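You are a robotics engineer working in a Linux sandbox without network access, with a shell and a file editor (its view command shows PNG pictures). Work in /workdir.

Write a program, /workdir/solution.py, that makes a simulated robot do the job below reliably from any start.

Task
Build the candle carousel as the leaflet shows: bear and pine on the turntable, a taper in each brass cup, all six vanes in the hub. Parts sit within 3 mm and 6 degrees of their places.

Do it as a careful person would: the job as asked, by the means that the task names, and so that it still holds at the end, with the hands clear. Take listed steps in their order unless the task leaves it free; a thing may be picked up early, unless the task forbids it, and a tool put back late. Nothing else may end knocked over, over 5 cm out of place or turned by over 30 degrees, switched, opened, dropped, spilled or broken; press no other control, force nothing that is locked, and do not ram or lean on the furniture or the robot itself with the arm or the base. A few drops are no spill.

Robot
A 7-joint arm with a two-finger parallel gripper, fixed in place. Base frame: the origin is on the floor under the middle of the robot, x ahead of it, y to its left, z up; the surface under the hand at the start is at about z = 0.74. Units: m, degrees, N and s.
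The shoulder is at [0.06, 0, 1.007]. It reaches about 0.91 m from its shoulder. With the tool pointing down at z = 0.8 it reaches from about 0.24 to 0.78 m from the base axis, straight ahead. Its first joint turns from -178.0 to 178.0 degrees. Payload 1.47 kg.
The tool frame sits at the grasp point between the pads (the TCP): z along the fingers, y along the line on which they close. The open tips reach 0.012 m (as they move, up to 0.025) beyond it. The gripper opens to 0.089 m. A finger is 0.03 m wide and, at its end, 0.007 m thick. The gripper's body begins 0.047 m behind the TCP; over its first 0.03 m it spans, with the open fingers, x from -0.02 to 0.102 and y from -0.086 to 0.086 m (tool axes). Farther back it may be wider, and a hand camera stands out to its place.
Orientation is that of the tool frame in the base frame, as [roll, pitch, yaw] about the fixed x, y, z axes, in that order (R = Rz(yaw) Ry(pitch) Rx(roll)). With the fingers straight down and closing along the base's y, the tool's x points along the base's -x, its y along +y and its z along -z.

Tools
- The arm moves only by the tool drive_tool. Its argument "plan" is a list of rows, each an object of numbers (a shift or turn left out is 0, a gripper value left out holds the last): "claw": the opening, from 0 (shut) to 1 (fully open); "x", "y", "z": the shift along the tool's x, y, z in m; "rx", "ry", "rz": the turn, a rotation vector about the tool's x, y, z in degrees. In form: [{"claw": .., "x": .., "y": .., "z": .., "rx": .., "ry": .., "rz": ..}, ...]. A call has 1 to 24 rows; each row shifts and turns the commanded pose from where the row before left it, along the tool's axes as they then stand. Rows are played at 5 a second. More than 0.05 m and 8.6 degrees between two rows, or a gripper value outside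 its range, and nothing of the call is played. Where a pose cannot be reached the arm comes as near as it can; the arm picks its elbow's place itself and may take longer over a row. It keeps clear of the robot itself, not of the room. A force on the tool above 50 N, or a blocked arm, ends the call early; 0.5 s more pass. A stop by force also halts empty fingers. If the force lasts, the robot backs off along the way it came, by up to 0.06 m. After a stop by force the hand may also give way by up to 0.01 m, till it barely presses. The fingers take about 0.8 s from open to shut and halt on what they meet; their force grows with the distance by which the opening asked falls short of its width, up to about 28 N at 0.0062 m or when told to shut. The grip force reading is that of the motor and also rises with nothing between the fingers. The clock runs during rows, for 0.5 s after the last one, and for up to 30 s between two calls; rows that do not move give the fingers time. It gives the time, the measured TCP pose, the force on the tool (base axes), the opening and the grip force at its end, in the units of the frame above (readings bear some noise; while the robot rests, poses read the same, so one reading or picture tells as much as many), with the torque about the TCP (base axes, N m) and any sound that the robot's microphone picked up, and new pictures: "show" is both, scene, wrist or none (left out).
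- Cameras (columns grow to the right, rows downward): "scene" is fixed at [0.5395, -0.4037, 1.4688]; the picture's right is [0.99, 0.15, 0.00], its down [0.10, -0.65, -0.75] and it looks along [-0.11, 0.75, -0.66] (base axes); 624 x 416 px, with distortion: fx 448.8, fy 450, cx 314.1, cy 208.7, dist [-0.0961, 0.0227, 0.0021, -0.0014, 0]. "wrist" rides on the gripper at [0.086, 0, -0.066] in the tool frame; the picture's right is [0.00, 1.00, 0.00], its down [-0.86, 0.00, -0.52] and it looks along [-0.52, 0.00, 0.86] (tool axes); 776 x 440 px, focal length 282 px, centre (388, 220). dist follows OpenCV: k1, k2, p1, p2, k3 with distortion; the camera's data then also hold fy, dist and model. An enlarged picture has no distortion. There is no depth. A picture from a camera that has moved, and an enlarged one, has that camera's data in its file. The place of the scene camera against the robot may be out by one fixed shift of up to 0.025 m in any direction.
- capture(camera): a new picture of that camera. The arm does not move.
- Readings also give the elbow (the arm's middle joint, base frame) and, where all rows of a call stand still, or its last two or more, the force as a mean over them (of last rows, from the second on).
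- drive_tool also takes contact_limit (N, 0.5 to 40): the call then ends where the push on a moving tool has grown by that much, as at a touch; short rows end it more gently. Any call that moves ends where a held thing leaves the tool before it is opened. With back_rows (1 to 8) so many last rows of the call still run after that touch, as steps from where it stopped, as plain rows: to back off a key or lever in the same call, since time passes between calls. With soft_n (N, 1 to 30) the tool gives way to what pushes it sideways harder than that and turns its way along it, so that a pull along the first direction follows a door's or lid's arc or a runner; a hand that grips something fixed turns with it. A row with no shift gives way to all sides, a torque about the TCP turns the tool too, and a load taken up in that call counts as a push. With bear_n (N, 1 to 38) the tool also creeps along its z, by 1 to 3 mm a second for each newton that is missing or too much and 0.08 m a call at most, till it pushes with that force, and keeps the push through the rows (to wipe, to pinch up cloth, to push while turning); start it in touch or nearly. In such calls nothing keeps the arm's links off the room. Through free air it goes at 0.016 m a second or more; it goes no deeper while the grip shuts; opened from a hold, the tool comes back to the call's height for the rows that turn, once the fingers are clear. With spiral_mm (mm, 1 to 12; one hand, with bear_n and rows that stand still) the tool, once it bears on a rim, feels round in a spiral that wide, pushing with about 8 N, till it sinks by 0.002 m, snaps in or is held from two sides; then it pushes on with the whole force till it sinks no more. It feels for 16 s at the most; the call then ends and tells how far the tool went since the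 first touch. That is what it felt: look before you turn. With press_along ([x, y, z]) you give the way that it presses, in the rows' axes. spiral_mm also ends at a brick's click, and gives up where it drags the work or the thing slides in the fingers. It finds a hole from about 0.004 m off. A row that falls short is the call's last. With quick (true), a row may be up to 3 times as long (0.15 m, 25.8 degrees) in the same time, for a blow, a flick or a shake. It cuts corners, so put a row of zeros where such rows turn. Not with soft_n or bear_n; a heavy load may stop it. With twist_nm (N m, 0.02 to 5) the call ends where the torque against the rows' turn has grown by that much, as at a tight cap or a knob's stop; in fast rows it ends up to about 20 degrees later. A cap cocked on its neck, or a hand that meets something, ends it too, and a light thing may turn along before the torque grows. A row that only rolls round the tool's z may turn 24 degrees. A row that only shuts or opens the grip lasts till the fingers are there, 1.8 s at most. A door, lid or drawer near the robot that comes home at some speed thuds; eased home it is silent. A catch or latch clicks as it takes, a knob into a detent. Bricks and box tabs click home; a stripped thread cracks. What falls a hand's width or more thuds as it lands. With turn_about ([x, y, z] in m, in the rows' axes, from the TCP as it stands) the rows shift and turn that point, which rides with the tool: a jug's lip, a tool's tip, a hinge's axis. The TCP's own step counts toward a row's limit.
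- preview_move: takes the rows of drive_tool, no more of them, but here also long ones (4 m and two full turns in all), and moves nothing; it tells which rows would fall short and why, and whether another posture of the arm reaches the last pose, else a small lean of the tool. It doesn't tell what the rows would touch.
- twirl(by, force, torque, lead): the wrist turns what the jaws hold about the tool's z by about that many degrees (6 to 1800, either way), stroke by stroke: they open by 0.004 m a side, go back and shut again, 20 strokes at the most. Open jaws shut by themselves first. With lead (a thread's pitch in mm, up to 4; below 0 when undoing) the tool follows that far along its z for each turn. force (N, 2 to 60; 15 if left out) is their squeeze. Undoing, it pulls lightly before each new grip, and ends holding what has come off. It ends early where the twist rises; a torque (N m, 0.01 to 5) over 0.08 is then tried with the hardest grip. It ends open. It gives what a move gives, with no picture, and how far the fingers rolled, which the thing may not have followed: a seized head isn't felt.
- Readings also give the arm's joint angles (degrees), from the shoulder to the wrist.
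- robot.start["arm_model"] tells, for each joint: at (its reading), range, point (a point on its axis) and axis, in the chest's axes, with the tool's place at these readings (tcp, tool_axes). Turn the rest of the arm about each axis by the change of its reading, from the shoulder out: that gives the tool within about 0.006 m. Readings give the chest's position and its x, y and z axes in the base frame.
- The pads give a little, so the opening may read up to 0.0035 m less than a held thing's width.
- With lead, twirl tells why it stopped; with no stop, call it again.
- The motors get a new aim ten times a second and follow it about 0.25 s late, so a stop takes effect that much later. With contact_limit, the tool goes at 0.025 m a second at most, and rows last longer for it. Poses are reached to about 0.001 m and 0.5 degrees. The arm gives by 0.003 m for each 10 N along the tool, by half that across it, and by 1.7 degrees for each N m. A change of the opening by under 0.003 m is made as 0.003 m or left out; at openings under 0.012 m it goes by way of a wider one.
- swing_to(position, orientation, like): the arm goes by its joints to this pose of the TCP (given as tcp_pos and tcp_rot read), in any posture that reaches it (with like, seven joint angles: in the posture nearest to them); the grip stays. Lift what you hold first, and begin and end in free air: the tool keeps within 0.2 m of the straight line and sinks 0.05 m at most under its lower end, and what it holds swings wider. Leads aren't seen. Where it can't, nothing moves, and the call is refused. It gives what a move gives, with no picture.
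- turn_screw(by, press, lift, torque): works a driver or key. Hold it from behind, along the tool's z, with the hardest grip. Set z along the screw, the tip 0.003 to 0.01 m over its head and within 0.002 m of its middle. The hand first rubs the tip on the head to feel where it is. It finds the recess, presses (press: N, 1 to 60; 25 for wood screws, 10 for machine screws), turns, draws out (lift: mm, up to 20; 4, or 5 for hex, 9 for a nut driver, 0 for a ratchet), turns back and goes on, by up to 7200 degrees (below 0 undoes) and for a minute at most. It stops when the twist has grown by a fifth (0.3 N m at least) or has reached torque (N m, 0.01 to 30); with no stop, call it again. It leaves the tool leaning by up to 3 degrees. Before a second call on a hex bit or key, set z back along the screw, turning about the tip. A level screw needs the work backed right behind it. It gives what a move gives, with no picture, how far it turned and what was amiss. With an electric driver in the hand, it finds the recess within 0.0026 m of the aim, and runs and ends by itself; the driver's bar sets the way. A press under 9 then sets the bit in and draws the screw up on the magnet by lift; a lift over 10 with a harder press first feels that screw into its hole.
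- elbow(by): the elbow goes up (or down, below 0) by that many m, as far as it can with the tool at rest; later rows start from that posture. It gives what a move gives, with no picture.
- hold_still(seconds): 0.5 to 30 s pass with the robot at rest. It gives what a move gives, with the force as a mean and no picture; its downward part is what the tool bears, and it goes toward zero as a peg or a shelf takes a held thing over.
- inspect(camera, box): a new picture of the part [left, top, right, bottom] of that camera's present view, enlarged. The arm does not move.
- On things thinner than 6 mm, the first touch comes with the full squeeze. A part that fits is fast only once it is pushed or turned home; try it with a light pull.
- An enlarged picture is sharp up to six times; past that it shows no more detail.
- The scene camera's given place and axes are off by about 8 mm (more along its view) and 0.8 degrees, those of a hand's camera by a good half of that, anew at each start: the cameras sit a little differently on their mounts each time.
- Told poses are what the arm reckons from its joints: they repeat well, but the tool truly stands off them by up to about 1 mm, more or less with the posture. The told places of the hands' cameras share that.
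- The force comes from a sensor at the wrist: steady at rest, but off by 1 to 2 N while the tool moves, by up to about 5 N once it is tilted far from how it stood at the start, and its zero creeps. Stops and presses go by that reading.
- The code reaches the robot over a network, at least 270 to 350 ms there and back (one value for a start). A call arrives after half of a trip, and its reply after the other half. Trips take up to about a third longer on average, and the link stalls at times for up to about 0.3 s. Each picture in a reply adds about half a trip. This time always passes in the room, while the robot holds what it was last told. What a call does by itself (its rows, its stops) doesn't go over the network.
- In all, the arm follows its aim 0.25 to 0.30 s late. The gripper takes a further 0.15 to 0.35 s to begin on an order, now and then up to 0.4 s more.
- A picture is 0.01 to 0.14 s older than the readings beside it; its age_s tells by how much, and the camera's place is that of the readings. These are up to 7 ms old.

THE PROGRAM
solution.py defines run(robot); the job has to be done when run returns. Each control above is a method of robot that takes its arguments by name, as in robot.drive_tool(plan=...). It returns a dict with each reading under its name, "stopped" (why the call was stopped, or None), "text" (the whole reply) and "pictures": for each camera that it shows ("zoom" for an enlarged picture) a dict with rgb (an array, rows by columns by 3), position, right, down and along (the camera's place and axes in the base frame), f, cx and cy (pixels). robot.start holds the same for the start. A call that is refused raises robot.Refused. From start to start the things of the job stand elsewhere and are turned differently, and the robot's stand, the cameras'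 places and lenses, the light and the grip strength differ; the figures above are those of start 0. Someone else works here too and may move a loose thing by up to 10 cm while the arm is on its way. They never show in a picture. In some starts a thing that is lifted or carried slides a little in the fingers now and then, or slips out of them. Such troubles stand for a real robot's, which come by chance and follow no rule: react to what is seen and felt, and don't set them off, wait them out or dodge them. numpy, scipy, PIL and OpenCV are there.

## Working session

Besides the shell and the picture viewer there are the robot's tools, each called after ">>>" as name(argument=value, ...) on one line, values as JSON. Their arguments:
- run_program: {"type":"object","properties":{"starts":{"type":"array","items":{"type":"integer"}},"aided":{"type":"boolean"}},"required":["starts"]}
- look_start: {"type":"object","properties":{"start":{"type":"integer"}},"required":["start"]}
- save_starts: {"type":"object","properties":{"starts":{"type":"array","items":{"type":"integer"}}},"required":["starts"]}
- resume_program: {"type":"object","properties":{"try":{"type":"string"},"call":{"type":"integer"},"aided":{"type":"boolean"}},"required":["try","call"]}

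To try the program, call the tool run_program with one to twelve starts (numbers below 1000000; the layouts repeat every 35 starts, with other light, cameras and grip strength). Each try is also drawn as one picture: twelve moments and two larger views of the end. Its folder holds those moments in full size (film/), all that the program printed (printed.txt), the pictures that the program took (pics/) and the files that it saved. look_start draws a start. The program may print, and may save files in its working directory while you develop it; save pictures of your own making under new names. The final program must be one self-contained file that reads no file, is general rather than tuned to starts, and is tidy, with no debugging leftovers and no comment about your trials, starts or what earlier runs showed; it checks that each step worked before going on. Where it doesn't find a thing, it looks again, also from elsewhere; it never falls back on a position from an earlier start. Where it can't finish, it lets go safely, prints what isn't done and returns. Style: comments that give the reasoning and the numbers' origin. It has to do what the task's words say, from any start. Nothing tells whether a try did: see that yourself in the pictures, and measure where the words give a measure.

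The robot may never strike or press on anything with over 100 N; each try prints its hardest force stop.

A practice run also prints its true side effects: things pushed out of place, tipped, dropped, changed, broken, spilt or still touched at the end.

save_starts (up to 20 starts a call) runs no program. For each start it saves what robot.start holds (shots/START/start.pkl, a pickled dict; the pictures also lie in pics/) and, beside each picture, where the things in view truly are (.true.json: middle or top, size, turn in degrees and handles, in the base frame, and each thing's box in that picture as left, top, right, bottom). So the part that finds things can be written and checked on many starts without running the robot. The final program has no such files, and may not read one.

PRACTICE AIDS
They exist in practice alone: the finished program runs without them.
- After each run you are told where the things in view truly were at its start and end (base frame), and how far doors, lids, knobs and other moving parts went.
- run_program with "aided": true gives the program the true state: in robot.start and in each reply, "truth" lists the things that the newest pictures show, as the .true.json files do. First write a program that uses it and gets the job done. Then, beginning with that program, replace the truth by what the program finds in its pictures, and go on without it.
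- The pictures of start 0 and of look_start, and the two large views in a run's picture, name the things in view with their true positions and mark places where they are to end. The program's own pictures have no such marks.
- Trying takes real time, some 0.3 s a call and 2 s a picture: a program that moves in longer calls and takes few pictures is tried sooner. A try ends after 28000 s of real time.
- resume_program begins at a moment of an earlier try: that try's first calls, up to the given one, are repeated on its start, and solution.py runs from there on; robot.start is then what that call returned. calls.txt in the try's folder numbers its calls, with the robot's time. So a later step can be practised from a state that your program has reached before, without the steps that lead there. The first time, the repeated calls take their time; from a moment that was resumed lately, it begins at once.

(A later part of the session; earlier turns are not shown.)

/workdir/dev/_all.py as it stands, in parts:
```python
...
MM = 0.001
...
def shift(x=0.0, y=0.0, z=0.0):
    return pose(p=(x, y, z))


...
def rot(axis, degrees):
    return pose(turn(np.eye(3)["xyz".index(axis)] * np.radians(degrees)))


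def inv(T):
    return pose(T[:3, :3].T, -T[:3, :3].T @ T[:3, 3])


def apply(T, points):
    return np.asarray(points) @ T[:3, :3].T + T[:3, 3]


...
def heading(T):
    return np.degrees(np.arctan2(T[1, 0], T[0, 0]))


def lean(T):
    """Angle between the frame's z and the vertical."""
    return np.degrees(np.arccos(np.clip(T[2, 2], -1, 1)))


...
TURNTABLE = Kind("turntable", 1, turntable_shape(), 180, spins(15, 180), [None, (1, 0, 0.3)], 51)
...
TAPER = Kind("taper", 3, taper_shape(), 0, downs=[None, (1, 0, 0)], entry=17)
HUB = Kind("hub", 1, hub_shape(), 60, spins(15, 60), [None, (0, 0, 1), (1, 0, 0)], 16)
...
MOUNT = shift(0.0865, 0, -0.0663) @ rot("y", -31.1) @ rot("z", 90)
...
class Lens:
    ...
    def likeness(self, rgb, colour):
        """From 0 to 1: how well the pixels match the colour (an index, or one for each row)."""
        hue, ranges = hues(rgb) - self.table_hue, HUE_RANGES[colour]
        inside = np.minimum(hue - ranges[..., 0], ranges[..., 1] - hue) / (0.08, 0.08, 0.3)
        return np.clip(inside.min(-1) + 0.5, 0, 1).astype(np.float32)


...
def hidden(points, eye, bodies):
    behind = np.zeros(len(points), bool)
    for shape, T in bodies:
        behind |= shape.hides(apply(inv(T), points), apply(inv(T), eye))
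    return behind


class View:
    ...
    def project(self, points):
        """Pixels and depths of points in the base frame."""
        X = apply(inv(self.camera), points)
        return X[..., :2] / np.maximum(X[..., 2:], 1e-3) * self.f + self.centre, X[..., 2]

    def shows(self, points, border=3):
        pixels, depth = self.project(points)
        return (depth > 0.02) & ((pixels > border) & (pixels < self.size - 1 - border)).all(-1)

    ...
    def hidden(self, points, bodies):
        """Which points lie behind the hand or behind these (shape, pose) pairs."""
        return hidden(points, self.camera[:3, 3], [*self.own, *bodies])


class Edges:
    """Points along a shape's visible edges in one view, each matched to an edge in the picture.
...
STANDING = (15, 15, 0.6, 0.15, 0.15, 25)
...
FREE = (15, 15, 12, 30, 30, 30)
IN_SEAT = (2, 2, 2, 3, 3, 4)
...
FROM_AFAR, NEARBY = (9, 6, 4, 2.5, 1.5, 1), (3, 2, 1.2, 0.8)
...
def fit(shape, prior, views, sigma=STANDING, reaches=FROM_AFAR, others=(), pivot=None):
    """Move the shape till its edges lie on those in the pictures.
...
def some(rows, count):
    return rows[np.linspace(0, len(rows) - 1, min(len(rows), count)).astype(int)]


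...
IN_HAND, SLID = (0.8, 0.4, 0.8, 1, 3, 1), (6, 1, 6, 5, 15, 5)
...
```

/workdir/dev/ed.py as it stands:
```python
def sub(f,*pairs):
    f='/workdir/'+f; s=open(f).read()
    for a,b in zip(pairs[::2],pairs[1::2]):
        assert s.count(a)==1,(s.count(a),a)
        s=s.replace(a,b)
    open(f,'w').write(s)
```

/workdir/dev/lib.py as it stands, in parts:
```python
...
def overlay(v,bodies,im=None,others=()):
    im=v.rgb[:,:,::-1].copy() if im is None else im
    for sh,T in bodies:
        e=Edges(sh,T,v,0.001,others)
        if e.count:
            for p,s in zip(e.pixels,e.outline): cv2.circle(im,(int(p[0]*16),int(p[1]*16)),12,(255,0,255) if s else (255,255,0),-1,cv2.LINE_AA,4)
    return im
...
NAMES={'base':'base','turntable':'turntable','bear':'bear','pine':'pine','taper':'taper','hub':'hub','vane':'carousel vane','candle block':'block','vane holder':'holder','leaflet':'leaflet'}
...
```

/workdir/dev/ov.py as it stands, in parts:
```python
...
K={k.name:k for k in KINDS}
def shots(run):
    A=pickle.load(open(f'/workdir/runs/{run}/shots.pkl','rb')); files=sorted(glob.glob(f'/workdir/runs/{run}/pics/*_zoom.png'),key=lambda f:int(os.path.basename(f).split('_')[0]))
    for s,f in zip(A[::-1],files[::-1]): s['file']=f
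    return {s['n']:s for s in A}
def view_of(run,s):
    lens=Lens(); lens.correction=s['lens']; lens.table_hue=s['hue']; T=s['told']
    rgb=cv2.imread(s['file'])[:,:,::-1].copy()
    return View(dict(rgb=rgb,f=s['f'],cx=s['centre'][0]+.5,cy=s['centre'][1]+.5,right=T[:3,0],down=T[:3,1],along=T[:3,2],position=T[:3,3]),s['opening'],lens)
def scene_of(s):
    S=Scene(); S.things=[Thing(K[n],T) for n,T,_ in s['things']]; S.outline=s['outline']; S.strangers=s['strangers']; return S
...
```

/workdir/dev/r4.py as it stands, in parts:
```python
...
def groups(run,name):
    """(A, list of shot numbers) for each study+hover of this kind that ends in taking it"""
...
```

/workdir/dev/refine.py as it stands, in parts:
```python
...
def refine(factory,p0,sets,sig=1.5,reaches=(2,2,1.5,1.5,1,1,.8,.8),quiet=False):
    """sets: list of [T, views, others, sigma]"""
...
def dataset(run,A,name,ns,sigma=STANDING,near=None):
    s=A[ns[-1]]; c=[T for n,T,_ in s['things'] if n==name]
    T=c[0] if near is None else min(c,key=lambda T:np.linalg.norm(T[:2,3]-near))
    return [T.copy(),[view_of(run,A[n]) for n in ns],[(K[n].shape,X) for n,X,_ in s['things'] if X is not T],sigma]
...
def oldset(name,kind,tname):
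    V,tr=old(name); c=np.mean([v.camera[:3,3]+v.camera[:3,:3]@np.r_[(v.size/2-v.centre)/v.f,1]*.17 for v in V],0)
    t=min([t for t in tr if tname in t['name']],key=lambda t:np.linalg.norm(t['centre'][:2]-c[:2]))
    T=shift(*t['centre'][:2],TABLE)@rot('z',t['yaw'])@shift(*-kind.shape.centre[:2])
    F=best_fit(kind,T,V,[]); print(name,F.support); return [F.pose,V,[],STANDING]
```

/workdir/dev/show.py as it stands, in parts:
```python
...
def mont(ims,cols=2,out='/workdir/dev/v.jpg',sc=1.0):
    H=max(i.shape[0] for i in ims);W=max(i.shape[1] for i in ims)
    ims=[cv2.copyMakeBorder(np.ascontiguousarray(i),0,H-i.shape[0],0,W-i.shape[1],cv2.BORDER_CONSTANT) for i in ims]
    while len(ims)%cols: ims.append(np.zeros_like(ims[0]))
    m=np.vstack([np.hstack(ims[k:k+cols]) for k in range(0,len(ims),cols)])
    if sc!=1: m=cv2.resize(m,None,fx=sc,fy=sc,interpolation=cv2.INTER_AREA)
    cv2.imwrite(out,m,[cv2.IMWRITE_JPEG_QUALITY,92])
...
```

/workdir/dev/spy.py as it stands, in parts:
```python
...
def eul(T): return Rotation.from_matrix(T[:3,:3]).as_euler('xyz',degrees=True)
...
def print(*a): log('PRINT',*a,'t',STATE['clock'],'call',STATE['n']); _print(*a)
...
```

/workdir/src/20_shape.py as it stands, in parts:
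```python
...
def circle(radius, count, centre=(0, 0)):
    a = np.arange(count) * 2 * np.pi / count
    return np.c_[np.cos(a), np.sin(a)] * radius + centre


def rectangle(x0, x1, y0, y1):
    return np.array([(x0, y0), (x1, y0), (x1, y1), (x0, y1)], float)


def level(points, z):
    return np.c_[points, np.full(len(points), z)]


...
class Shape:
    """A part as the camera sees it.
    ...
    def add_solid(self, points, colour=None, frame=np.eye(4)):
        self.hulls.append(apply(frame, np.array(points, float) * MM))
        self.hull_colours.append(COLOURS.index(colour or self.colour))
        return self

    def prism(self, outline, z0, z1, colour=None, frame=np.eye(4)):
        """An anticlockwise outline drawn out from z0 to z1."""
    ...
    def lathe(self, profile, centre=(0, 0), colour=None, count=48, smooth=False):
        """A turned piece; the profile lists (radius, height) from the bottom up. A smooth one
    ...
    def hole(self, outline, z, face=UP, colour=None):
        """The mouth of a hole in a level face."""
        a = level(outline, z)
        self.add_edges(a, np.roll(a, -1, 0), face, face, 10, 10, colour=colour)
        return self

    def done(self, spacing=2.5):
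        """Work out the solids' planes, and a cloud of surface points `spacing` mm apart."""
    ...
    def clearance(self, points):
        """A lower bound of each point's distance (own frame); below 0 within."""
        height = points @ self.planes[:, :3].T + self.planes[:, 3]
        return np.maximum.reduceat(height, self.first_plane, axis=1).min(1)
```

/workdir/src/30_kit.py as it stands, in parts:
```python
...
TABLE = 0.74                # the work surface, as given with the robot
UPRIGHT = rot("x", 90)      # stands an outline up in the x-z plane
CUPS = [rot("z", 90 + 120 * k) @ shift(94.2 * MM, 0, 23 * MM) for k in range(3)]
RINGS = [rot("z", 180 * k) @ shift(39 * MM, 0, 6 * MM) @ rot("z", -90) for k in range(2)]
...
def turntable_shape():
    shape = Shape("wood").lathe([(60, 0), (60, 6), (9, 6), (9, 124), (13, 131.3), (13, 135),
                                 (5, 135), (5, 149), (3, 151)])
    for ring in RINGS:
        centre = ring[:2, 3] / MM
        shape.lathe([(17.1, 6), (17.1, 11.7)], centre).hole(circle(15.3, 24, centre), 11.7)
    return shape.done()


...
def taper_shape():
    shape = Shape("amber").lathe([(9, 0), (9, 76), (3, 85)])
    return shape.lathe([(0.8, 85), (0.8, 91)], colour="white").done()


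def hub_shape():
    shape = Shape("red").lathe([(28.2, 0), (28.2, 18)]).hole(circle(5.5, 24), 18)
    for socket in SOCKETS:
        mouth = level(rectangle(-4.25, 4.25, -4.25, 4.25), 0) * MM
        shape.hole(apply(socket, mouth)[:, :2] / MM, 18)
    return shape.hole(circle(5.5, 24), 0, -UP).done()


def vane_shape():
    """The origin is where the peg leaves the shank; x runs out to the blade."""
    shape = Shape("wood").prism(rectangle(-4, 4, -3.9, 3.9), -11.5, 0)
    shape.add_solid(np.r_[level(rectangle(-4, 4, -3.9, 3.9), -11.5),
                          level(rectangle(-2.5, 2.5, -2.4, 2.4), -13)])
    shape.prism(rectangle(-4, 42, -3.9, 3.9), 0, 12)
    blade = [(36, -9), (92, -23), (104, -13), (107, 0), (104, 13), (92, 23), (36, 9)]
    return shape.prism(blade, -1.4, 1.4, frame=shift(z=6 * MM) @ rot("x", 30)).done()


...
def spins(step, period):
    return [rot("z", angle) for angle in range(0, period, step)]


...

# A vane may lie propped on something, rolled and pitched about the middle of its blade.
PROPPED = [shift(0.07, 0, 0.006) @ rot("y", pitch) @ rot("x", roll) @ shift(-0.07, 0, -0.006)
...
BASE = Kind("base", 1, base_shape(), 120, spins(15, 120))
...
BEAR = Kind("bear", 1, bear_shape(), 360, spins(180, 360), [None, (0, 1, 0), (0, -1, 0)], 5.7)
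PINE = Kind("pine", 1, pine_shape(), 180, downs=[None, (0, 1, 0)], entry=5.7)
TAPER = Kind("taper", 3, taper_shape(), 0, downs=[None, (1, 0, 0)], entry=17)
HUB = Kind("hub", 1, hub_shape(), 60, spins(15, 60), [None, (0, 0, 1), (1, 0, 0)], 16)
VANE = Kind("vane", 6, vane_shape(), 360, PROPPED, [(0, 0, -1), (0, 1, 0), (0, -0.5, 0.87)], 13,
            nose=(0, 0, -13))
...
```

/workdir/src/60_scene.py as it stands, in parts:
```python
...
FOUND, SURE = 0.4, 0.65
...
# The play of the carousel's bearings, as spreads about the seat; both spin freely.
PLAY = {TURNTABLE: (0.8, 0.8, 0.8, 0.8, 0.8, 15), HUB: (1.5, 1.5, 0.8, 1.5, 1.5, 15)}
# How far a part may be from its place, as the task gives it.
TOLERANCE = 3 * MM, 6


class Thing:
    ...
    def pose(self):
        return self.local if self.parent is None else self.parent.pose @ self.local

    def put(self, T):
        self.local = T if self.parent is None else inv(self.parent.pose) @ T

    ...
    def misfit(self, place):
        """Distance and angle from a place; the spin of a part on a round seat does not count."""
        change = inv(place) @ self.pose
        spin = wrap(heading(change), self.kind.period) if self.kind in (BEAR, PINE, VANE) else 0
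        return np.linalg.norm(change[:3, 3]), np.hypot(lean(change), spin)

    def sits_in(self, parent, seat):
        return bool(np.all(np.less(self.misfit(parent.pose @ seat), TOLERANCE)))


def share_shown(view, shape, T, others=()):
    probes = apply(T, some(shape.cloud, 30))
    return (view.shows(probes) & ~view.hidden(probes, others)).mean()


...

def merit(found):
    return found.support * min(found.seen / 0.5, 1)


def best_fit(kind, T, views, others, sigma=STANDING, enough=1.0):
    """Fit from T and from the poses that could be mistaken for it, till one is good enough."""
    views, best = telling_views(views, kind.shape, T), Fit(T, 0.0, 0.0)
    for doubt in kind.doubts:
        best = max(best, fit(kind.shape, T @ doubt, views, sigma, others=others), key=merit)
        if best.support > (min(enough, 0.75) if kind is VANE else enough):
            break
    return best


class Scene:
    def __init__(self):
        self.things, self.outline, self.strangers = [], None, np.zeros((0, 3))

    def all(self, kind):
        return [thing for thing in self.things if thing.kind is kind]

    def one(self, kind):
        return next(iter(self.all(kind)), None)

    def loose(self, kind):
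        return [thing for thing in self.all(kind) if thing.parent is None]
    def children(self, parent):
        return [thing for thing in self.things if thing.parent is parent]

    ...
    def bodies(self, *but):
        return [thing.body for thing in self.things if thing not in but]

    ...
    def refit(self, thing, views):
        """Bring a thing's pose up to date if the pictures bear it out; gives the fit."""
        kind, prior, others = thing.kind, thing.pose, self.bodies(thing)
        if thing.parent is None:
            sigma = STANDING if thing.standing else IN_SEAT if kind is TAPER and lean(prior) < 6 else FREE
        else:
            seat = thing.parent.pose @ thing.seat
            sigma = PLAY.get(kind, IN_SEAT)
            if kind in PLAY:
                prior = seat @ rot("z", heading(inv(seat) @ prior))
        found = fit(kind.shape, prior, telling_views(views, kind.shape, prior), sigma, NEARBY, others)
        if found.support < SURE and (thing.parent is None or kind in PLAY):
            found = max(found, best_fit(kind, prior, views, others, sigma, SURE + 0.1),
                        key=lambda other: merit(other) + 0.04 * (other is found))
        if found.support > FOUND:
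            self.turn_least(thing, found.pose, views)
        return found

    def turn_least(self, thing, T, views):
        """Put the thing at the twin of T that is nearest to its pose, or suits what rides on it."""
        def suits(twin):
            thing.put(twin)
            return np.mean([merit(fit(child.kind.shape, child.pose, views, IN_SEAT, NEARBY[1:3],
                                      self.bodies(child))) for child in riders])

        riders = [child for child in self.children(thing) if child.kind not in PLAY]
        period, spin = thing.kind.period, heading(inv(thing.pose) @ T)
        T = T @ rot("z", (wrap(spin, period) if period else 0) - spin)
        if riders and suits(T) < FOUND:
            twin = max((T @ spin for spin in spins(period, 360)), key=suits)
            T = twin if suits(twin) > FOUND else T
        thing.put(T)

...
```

```bash
cd /workdir/dev && cat > r5.py <<'E'
from r4 import *
def getsets(name,sig):
  sets=[]
  for run in ('017_start0','017_start2'):
    for A,pre,T,n in groups(run,name):
        if run=='017_start0' and n>780: continue
        sets.append(dataset(run,A,name,pre,sig,T[:2,3]))
  return sets
def hub(p):
    shape = Shape("red").lathe([(p[0], p[1]), (p[0], p[2])]).hole(circle(p[3], 24), p[2])
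    for k in range(6):
        mouth = level(rectangle(p[4]-p[5], p[4]+p[5], -p[6], p[6]), 0) * MM
        shape.hole(apply(rot('z',60*k), mouth)[:, :2] / MM, p[2])
    return shape
sets=getsets('hub',STANDING)+[oldset('hub',HUB,'hub')]
p=refine(hub,[28.2,1,18,5.5,19.1,4.25,4.25],sets); print('hub',p)
sh=hub(p).done(0); ims=[overlay(v,[(sh,s[0])],None,s[2]) for s in sets for v in s[1]]; ims=[ims[1],ims[2]]
def vane(p):
    shape = Shape("wood").prism(rectangle(-p[0], p[0], -p[1], p[1]), p[2], 0)
    shape.prism(rectangle(p[3], p[4], -p[5], p[5]), 0, p[6])
    b=p[10:].reshape(-1,2)
    blade = np.r_[b*(1,-1),[(p[9],0)],b[::-1]]
    return shape.prism(blade, -p[7], p[7], frame=shift(z=6 * MM) @ rot("x", p[8]))
sets=getsets('vane',(2,2,2,3,3,3))
p=refine(vane,[4,3.9,-11.5,-4,42,3.9,12,1.4,30,107,36,9,92,23,104,13],sets); print('vane',p); print([(round(s[0][2,3]*1e3,1),eul(s[0])[:2].round(1).tolist()) for s in sets])
def tt(p):
    shape = Shape("wood").lathe([(p[0], p[1]), (p[0], p[2]), (p[3], p[2]), (p[3], p[4]), (p[5], p[6]), (p[5], p[7]),(p[8], p[7]), (p[8], p[9]), (p[10], p[11])])
    for s in (1,-1): shape.lathe([(p[13], p[2]), (p[13], p[14])], (s*p[12],0)).hole(circle(p[15], 24, (s*p[12],0)), p[14])
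    return shape
sets=getsets('turntable',STANDING)+[oldset('turntable',TURNTABLE,'turntable')]
p=refine(tt,[60,.3,6,9,124,13,131.3,135,5,149,3,151,39,17.1,11.7,15.3],sets); print('tt',p)
mont(ims,2,'v.jpg')
E
python3 r5.py
```

```text
hub 0.7106070651732812
support [0.93, 0.74, 0.7, 0.92, 0.75, 0.79, 0.61, 0.74, 0.74, 0.79, 0.63, 0.67, 0.73]
hub [28.37  0.47 17.91  5.49 19.05  4.27  4.28]
support [0.82, 0.92, 0.58, 0.9, 0.92, 0.78, 0.93, 0.83, 0.87, 0.95, 0.92, 0.92, 0.93, 0.91, 0.93, 0.91, 0.89, 0.84, 0.82, 0.89, 0.83, 0.86, 0.89, 0.9, 0.85, 0.82, 0.85, 0.89, 0.63, 0.88, 0.87, 0.87]
vane [  4.01   4.09 -11.63  -3.96  41.83   3.93  11.54   1.32  29.84 106.96  36.09   8.99  91.98  22.92 103.96  12.98]
[(np.float64(765.0), [0.0, 5.1]), (np.float64(765.4), [0.1, 5.2]), (np.float64(764.4), [-0.1, 4.9]), (np.float64(765.1), [0.0, 5.1]), (np.float64(765.1), [0.1, 5.1]), (np.float64(753.6), [-31.7, 9.0]), (np.float64(753.6), [-31.7, 9.0]), (np.float64(754.1), [-18.8, 8.5]), (np.float64(753.4), [-31.9, 8.9]), (np.float64(746.4), [-29.6, 5.2]), (np.float64(753.5), [-29.4, -3.6])]
turntable 0.7309522861983153
support [0.74, 0.77, 0.79, 0.8, 0.76, 0.78, 0.76, 0.79]
tt [ 60.15   0.37   5.88   9.01 123.09  13.03 130.35 134.91   5.02 149.11   3.79 150.97  39.01  17.13  11.67  15.32]
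```

View /workdir/dev/v.jpg

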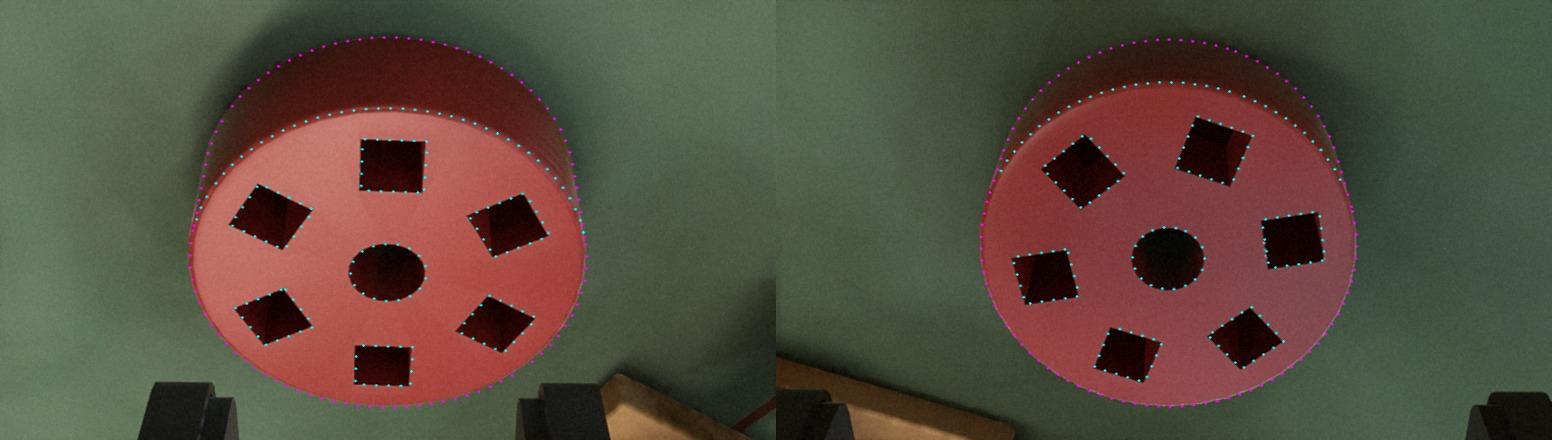

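```bash
cd /workdir/dev && python3 - <<'E'
from ed import sub
sub('src/30_kit.py','shift(94.2 * MM, 0, 23 * MM)','shift(94.2 * MM, 0, 25 * MM)',
'''(9, 6), (9, 124), (13, 131.3), (13, 135),
                                 (5, 135), (5, 149), (3, 151)])''','''(9, 6), (9, 123.1), (13, 130.4), (13, 135),
                                 (5, 135), (5, 149.1), (3.8, 151)])''',
'''    shape = Shape("amber").lathe([(9, 0), (9, 76), (3, 85)])
    return shape.lathe([(0.8, 85), (0.8, 91)], colour="white").done()''',
'''    shape = Shape("amber").lathe([(9, 2.2), (9, 75.8), (3, 85.3)], smooth=True)
    shape.add_solid(np.r_[level(circle(7, 16), 0), level(circle(9, 16), 2.2)])
    return shape.lathe([(0.8, 85.3), (0.8, 91.3)], colour="steel", smooth=True).done()''',
'[(28.2, 0), (28.2, 18)]','[(28.3, 0), (28.3, 18)]',
'rectangle(-4, 42, -3.9, 3.9), 0, 12)','rectangle(-4, 42, -3.9, 3.9), 0, 11.7)',
'(1, 0, 0)], entry=17)','(1, 0, 0)], entry=15)',
'''# A vane may lie propped''','''# Turned over, a vane looks the same but for its peg.
TURNED_OVER = shift(z=6 * MM) @ rot("x", 180) @ shift(z=-6 * MM)
# A vane may lie propped''')
sub('src/60_scene.py',
'''PLAY = {TURNTABLE: (0.8, 0.8, 0.8, 0.8, 0.8, 15), HUB: (1.5, 1.5, 0.8, 1.5, 1.5, 15)}
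# How far a part may be from its place, as the task gives it.
TOLERANCE = 3 * MM, 6
''','''PLAY = {TURNTABLE: (0.8, 0.8, 0.8, 0.8, 0.8, 15), HUB: (1.5, 1.5, 0.8, 2, 2, 15)}
# How far a part may be from its place, as the task gives it. A vane whose peg is home sits as
# well as it can; it droops by 4 degrees in its socket, and as much again on a tipped hub.
TOLERANCE, DROOP = (3 * MM, 6), (3 * MM, 14)
''',
'''        return bool(np.all(np.less(self.misfit(parent.pose @ seat), TOLERANCE)))
''','''        limits = DROOP if self.kind is VANE else TOLERANCE
        return bool(np.all(np.less(self.misfit(parent.pose @ seat), limits)))


def tipping(sockets):
    """How the hub leans with vanes in these sockets. A vane's weight acts 67 mm out and the hub
    weighs about two and a half vanes; once that turns it over the 13 mm rim of the collar, it
    leans as far as the spigot lets it."""
    pull = sum((socket[:3, 0] for socket in sockets), np.zeros(3))
    if 67 * np.linalg.norm(pull) < 13 * (2.5 + len(sockets)):
        return np.eye(4)
    towards = rot("z", np.degrees(np.arctan2(pull[1], pull[0])))
    return towards @ shift(12.5 * MM) @ rot("y", 4.5) @ shift(-13 * MM) @ inv(towards)
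''',
'''def merit(found):''','''def colour_share(views, shape, T, others):
    """The share of a shape's visible points that have its colours; a half if none shows."""
    index, matches = some(np.arange(len(shape.core)), 80), [np.full(10, 0.5)]
    probes = apply(T, shape.core[index])
    for view in views:
        seen = view.shows(probes) & ~view.hidden(probes, others)
        rgb = view.rgb[tuple(view.project(probes[seen])[0][:, ::-1].round().astype(int).T)]
        matches.append(view.lens.likeness(rgb, shape.cloud_colours[index[seen]]))
    return np.concatenate(matches).mean()


def merit(found):''',
'''        if best.support > (min(enough, 0.75) if kind is VANE else enough):
            break
    return best
''','''        if best.support > (min(enough, 0.75) if kind is VANE else enough):
            break
    return right_way_up(best, views, others) if kind is VANE else best


def right_way_up(found, views, others):
    """Of a vane's fit and the same turned over, the one whose peg is borne out and not sunk in
    the table or in anything else."""
    def worth(rival):
        tip = apply(rival.pose, VANE.nose[None] * 0.8)
        sunk = tip[0, 2] < TABLE - MM or any(
            shape.clearance(apply(inv(T), tip))[0] < -MM for shape, T in others if shape is not HUB.shape)
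        return merit(rival) - 0.1 * sunk

    return max(found, fit(VANE.shape, found.pose @ TURNED_OVER, views, IN_SEAT, NEARBY, others), key=worth)
''',
'''                prior = seat @ rot("z", heading(inv(seat) @ prior))
''','''                vanes = [child.seat for child in self.children(thing) if child.kind is VANE]
                prior = seat @ rot("z", heading(inv(seat) @ prior)) @ tipping(vanes)
''',
'''        def suits(twin):
            thing.put(twin)
            return np.mean([merit(fit(child.kind.shape, child.pose, views, IN_SEAT, NEARBY[1:3],
                                      self.bodies(child))) for child in riders])
''','''        def suits(twin):
            thing.put(twin)
            return min(colour_share(views, *child.body, self.bodies(child)) for child in riders)
''',
'''        if riders and suits(T) < FOUND:
            twin = max((T @ spin for spin in spins(period, 360)), key=suits)
            T = twin if suits(twin) > FOUND else T
''','''        if riders and suits(T) < 0.4:
            twin = max((T @ spin for spin in spins(period, 360)), key=suits)
            T = twin if suits(twin) > 0.7 else T
''')
E
cat > r6.py <<'E'
from refine import *
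np.set_printoptions(precision=2)
# colour shares of riders, right twin vs wrong twins
for run,last in (('017_start2',9999),('017_start0',730)):
  A=shots(run); out={}
  for n,s in list(A.items())[::2]:
    if n>last: break
    if not any(k=='turntable' and a for k,_,a in s['things']): continue
    v=view_of(run,s); S=scene_of(s)
    if s['load']: v.own.append((K[s['load'][0]].shape,v.tool@s['load'][2]))
    c=S.one(BASE).pose
    for t,(k,T,a) in zip(S.things,s['things']):
        if a and k in('bear','pine','taper','vane') and share_shown(v,*t.body,S.bodies(t))>.5:
            W=c@rot('z',{'bear':180,'pine':180,'taper':120,'vane':60}[k])@inv(c)@T
            free=all(np.linalg.norm(W[:3,3]-o.pose[:3,3])>.008 for o in S.all(t.kind))
            out.setdefault(k,[]).append((colour_share([v],*t.body,S.bodies(t)),colour_share([v],t.kind.shape,W,[b for b in S.bodies(t) if b[0] not in (BEAR.shape,PINE.shape)]) if free and share_shown(v,t.kind.shape,W,S.bodies(t))>.3 else np.nan))
  for k,x in out.items(): x=np.array(x); print(run,k,len(x),np.percentile(x[:,0],[0,5,25,50]),np.nanpercentile(x[:,1],[50,75,95,100]))
A=shots('017_start2'); ns=[n for n in A if 798<n<=812 and not A[n]['load']]; s=A[ns[-1]]; S=scene_of(s); t=min(S.all(VANE),key=lambda t:t.pose[2,3]); V=[view_of('017_start2',A[n]) for n in ns]
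F=fit(VANE.shape,t.pose,V,FREE,NEARBY,S.bodies(t)); G=right_way_up(F,V,S.bodies(t)); print(F.support,G.support,eul(G.pose),G.pose[2,3],[eul(r).round(0).tolist() for r in VANE.rests])
for run in ('017_start0',):
  A=shots(run)
  for first,ns in ((337,(337,340,341,343,345,347)),(485,(485,488,489,491,493))):
   for n in ns:
    s=A[n]; v=view_of(run,s); H=A[first]['load'][2]; sh=K[s['load'][0]].shape; B=scene_of(s).bodies(); out=[]
    for F in (fit(sh,v.tool@H,[v],IN_HAND,NEARBY,B,v.tool),fit(sh,v.tool@H,[v],SLID,FROM_AFAR,B,v.tool)):
        D=inv(v.tool)@F.pose@inv(H); out+=[f's{F.support:.2f}/{F.seen:.2f}',(D[:3,3]*1e3).round(1).tolist(),eul(D).round(1).tolist()]
    print(n,s['load'][0],*out)
E
python3 r6.py
```

```text
017_start2 bear 45 [0.18 0.22 0.49 0.71] [0.09 0.11 0.13 0.13]
017_start2 pine 34 [0.27 0.31 0.34 0.39] [0.11 0.12 0.15 0.15]
017_start2 taper 42 [0.73 0.9  0.93 0.94] [0.42 0.47 0.5  0.51]
017_start2 vane 59 [0.19 0.76 0.9  0.93] [0.1  0.17 0.35 0.42]
017_start0 bear 29 [0.08 0.1  0.22 0.7 ] [0.1  0.16 0.24 0.26]
017_start0 pine 28 [0.14 0.14 0.38 0.43] [0.11 0.12 0.14 0.14]
017_start0 taper 38 [0.1  0.26 0.83 0.93] [0.54 0.94 0.94 0.94]
017_start0 vane 1 [0.94 0.94 0.94 0.94] [0.62 0.62 0.62 0.62]
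0.7911060409211449 0.8404052929775939 [150.68   4.98 -86.1 ] 0.7564613582101114 [[-32.0, 9.0, -2.0], [-90.0, -10.0, 10.0], [151.0, 5.0, 19.0]]
337 taper s0.58/0.56 [-0.0, -0.0, -0.0] [0.2, -0.7, 0.0] s0.58/0.58 [0.7, 0.1, 0.1] [0.3, -1.3, 0.1]
340 taper s0.46/0.57 [-0.0, -0.0, 0.0] [0.3, -0.5, 0.0] s0.50/0.66 [1.6, -0.0, 1.5] [0.4, -2.5, -0.0]
341 taper s0.38/0.58 [-0.0, -0.0, 0.0] [0.3, -0.6, 0.0] s0.41/0.70 [-0.6, -0.6, 1.9] [-0.4, -1.0, -0.1]
343 taper s0.37/0.58 [0.0, -0.0, 0.1] [0.3, -0.6, 0.0] s0.41/0.69 [-1.5, -0.4, 2.5] [-0.4, -0.5, -0.1]
345 taper s0.31/0.58 [-0.0, -0.1, 0.0] [0.3, -0.6, -0.0] s0.37/0.69 [-0.6, -0.4, 1.8] [0.2, -0.8, -0.1]
347 taper s0.32/0.56 [-0.0, -0.0, 0.0] [0.2, -0.5, 0.0] s0.41/0.69 [-1.5, -0.5, 2.6] [-0.5, -0.4, -0.3]
485 taper s0.56/0.72 [0.0, 0.0, 0.0] [0.7, -0.0, -0.0] s0.65/0.76 [1.1, 0.2, 0.0] [0.9, -0.9, 0.1]
488 taper s0.40/0.74 [0.0, -0.0, 0.0] [0.5, 0.2, -0.0] s0.39/0.76 [0.8, -0.2, 2.7] [0.2, -1.8, -0.2]
489 taper s0.31/0.70 [0.0, -0.1, 0.0] [0.5, 0.1, 0.0] s0.40/0.70 [0.4, -0.3, 1.6] [0.5, -0.9, -0.0]
491 taper s0.29/0.75 [0.0, -0.0, 0.0] [0.3, 0.1, -0.0] s0.44/0.70 [-1.5, -0.6, 3.1] [-0.5, -0.1, -0.0]
493 taper s0.30/0.68 [0.0, -0.1, 0.0] [0.5, 0.1, 0.0] s0.42/0.69 [-0.5, -0.3, 2.3] [0.8, -0.4, -0.1]
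```

```bash
cd /workdir/dev && cat >> refine.py <<'E'
def verdict(v,shape,T,others,scale=2,box=None):
    e=Edges(shape,T,v,MM,others); im=cv2.resize(v.rgb[:,:,::-1],None,fx=scale,fy=scale,interpolation=cv2.INTER_CUBIC)
    close=np.exp(-0.5*(e.offset/(0.7*e.noise))**2)
    for p,c,q in zip((e.pixels+.5)*scale-.5,close,e.quality):
        cv2.circle(im,(int(p[0]*16),int(p[1]*16)),20,(0,255,0) if c*q>.5 else (255,128,0) if q<.5 else (255,0,255),-1,cv2.LINE_AA,4)
    c=((e.pixels.min(0)+e.pixels.max(0))/2*scale).astype(int); h=np.array([250,330]); c=np.clip(c,h,np.array(im.shape[1::-1])-h)
    return im[c[1]-h[1]:c[1]+h[1],c[0]-h[0]:c[0]+h[0]].copy()
E
python3 - <<'E'
from refine import *
ims=[]
for run,first,n in (('017_start0',337,345),('017_start0',485,491),('017_start2',276,284)):
    A=shots(run); s=A[n]; v=view_of(run,s); ims.append(verdict(v,TAPER.shape,v.tool@A[first]['load'][2],scene_of(s).bodies()))
mont(ims,3,'v.jpg')
E
```

```text
(no output)
```

View /workdir/dev/v.jpg

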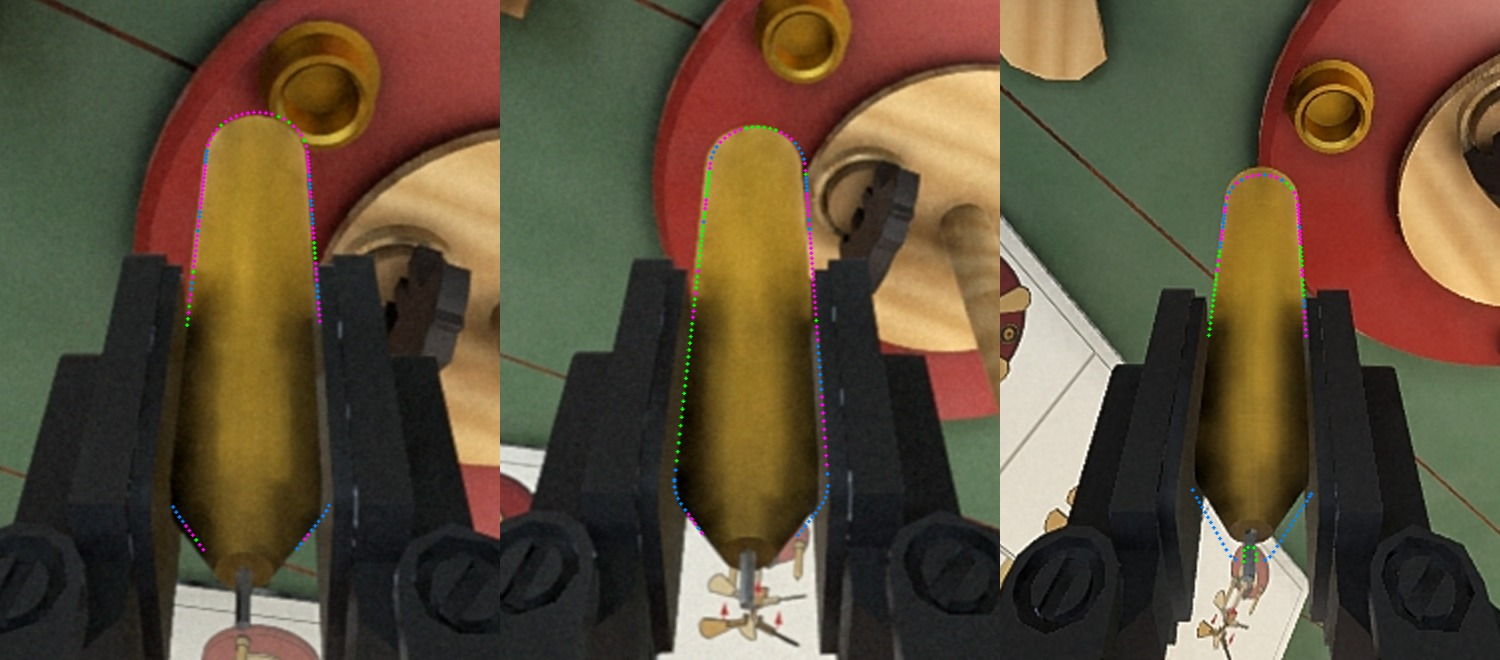

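```bash
cd /workdir/dev && cat > slides.py <<'E'
from ov import *
def carries(run):
    A=shots(run); cur=[]; 
    for n,s in A.items():
        if s['load']: cur.append((n,s))
        elif cur: yield cur; cur=[]
def true_in_hand(s,H):
    kind=K[s['load'][0]]; tool=s['told']@inv(MOUNT); c=kind.shape.centre if kind is not TAPER else (0,0,.0425); e=apply(tool@H,c)
    t=[t for t in s['truth'] if NAMES[kind.name] in t['name']]
    if not t: return None
    t=min(t,key=lambda t:np.linalg.norm(e-t['centre']))
    return np.r_[(t['centre']-e)@tool[:3,:3]*1e3,(t['centre']-e)[2]*1e3,t['tilt']-lean(tool@H)]
if __name__=='__main__':
  for run in sys.argv[1:]:
    for c in carries(run):
        H=c[0][1]['load'][2]; R=[true_in_hand(s,H) for n,s in c]; R=np.array([r for r in R if r is not None])
        if len(R) and np.abs(R).max()>1.9: print(run,c[0][0],c[0][1]['load'][0],*[np.round(r).astype(int).tolist() for r in R[:7]])
E
python3 slides.py 017_start2 017_start0 | sed 's/, /,/g' | head -30
```

```text
017_start2 276 taper [1,1,0,0,0] [1,-1,2,-2,0] [1,-1,2,-2,0] [1,-1,2,-2,-1] [1,-1,2,-2,0] [1,-1,2,-2,1] [1,0,2,-2,1]
017_start2 408 taper [-1,0,2,-2,0] [-1,0,2,-2,0] [0,0,2,-2,0] [-1,1,2,-2,0] [-1,0,2,-2,0] [-1,0,2,-2,0] [-1,1,2,-2,0]
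017_start2 700 vane [-1,0,1,-1,-1] [0,-1,3,-3,0] [0,-1,3,-3,0] [-1,0,3,-3,-1]
017_start2 767 vane [-1,-1,-2,2,-2]
017_start2 817 vane [-1,0,-7,6,137] [0,0,-2,2,177] [0,0,-2,2,177] [0,-1,-2,2,178]
017_start0 1044 vane [-1,0,-1,0,-2] [-1,0,-1,1,2] [0,1,-1,1,2] [-1,0,-1,1,2] [-1,0,-1,1,2] [-1,0,-1,1,2] [-1,0,-1,1,2]
017_start0 1416 vane [0,1,1,-1,-2] [0,0,1,-1,1] [0,0,1,-1,1] [0,0,0,0,1] [-1,0,0,0,1] [-1,0,0,0,1] [-1,0,0,0,1]
017_start0 1461 vane [0,0,0,0,-1] [0,0,0,0,2] [0,0,0,0,2] [1,0,0,0,2] [0,0,0,0,2] [0,0,0,0,2] [0,0,0,0,1]
017_start0 2050 vane [-1,1,0,0,-2] [-1,0,0,0,1] [0,0,0,0,1] [-1,0,-1,1,1] [0,0,0,0,2] [0,0,-1,1,1] [0,0,0,0,2]
```

```bash
cd /workdir && wc -l src/* && ls dev runs
```

```text
    23 src/00_head.py
    67 src/10_geometry.py
   172 src/20_shape.py
   149 src/30_kit.py
   218 src/40_arm.py
   524 src/50_vision.py
   343 src/60_scene.py
   421 src/70_planning.py
   204 src/80_lookout.py
   253 src/90_builder.py
  2374 total
dev:
_all.py
a.txt
b.txt
build.sh
c1.py
e1.py
e2.py
e3.py
e4.py
e5.py
ed.py
g1.pkl
g1.py
g2.py
geo.py
kin0.py
lay.py
lg.sh
lib.py
m0.jpg
m1.jpg
m2.jpg
mont.py
ov.py
r1.py
r2.py
r3.py
r4.py
r5.py
r6.py
refine.py
show.py
slides.py
spy.py
t1.py
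t2.py
t3.py
t4.py
t5.py
t6.py
t7.py
v.jpg
v2.jpg
v3.jpg
xlib.py

runs:
002_start1
004_start0
005_start0
006_start0
008_start0
009_start0
010_start0
010_start12
010_start16
010_start2
010_start22
010_start28
010_start30
010_start33
010_start4
010_start5
010_start7
010_start9
011_start33
012_start0
013_start33
014_start33
015_start12
015_start16
015_start2
015_start22
015_start30
015_start4
015_start5
015_start7
015_start9
016_start2
017_start0
017_start2
```

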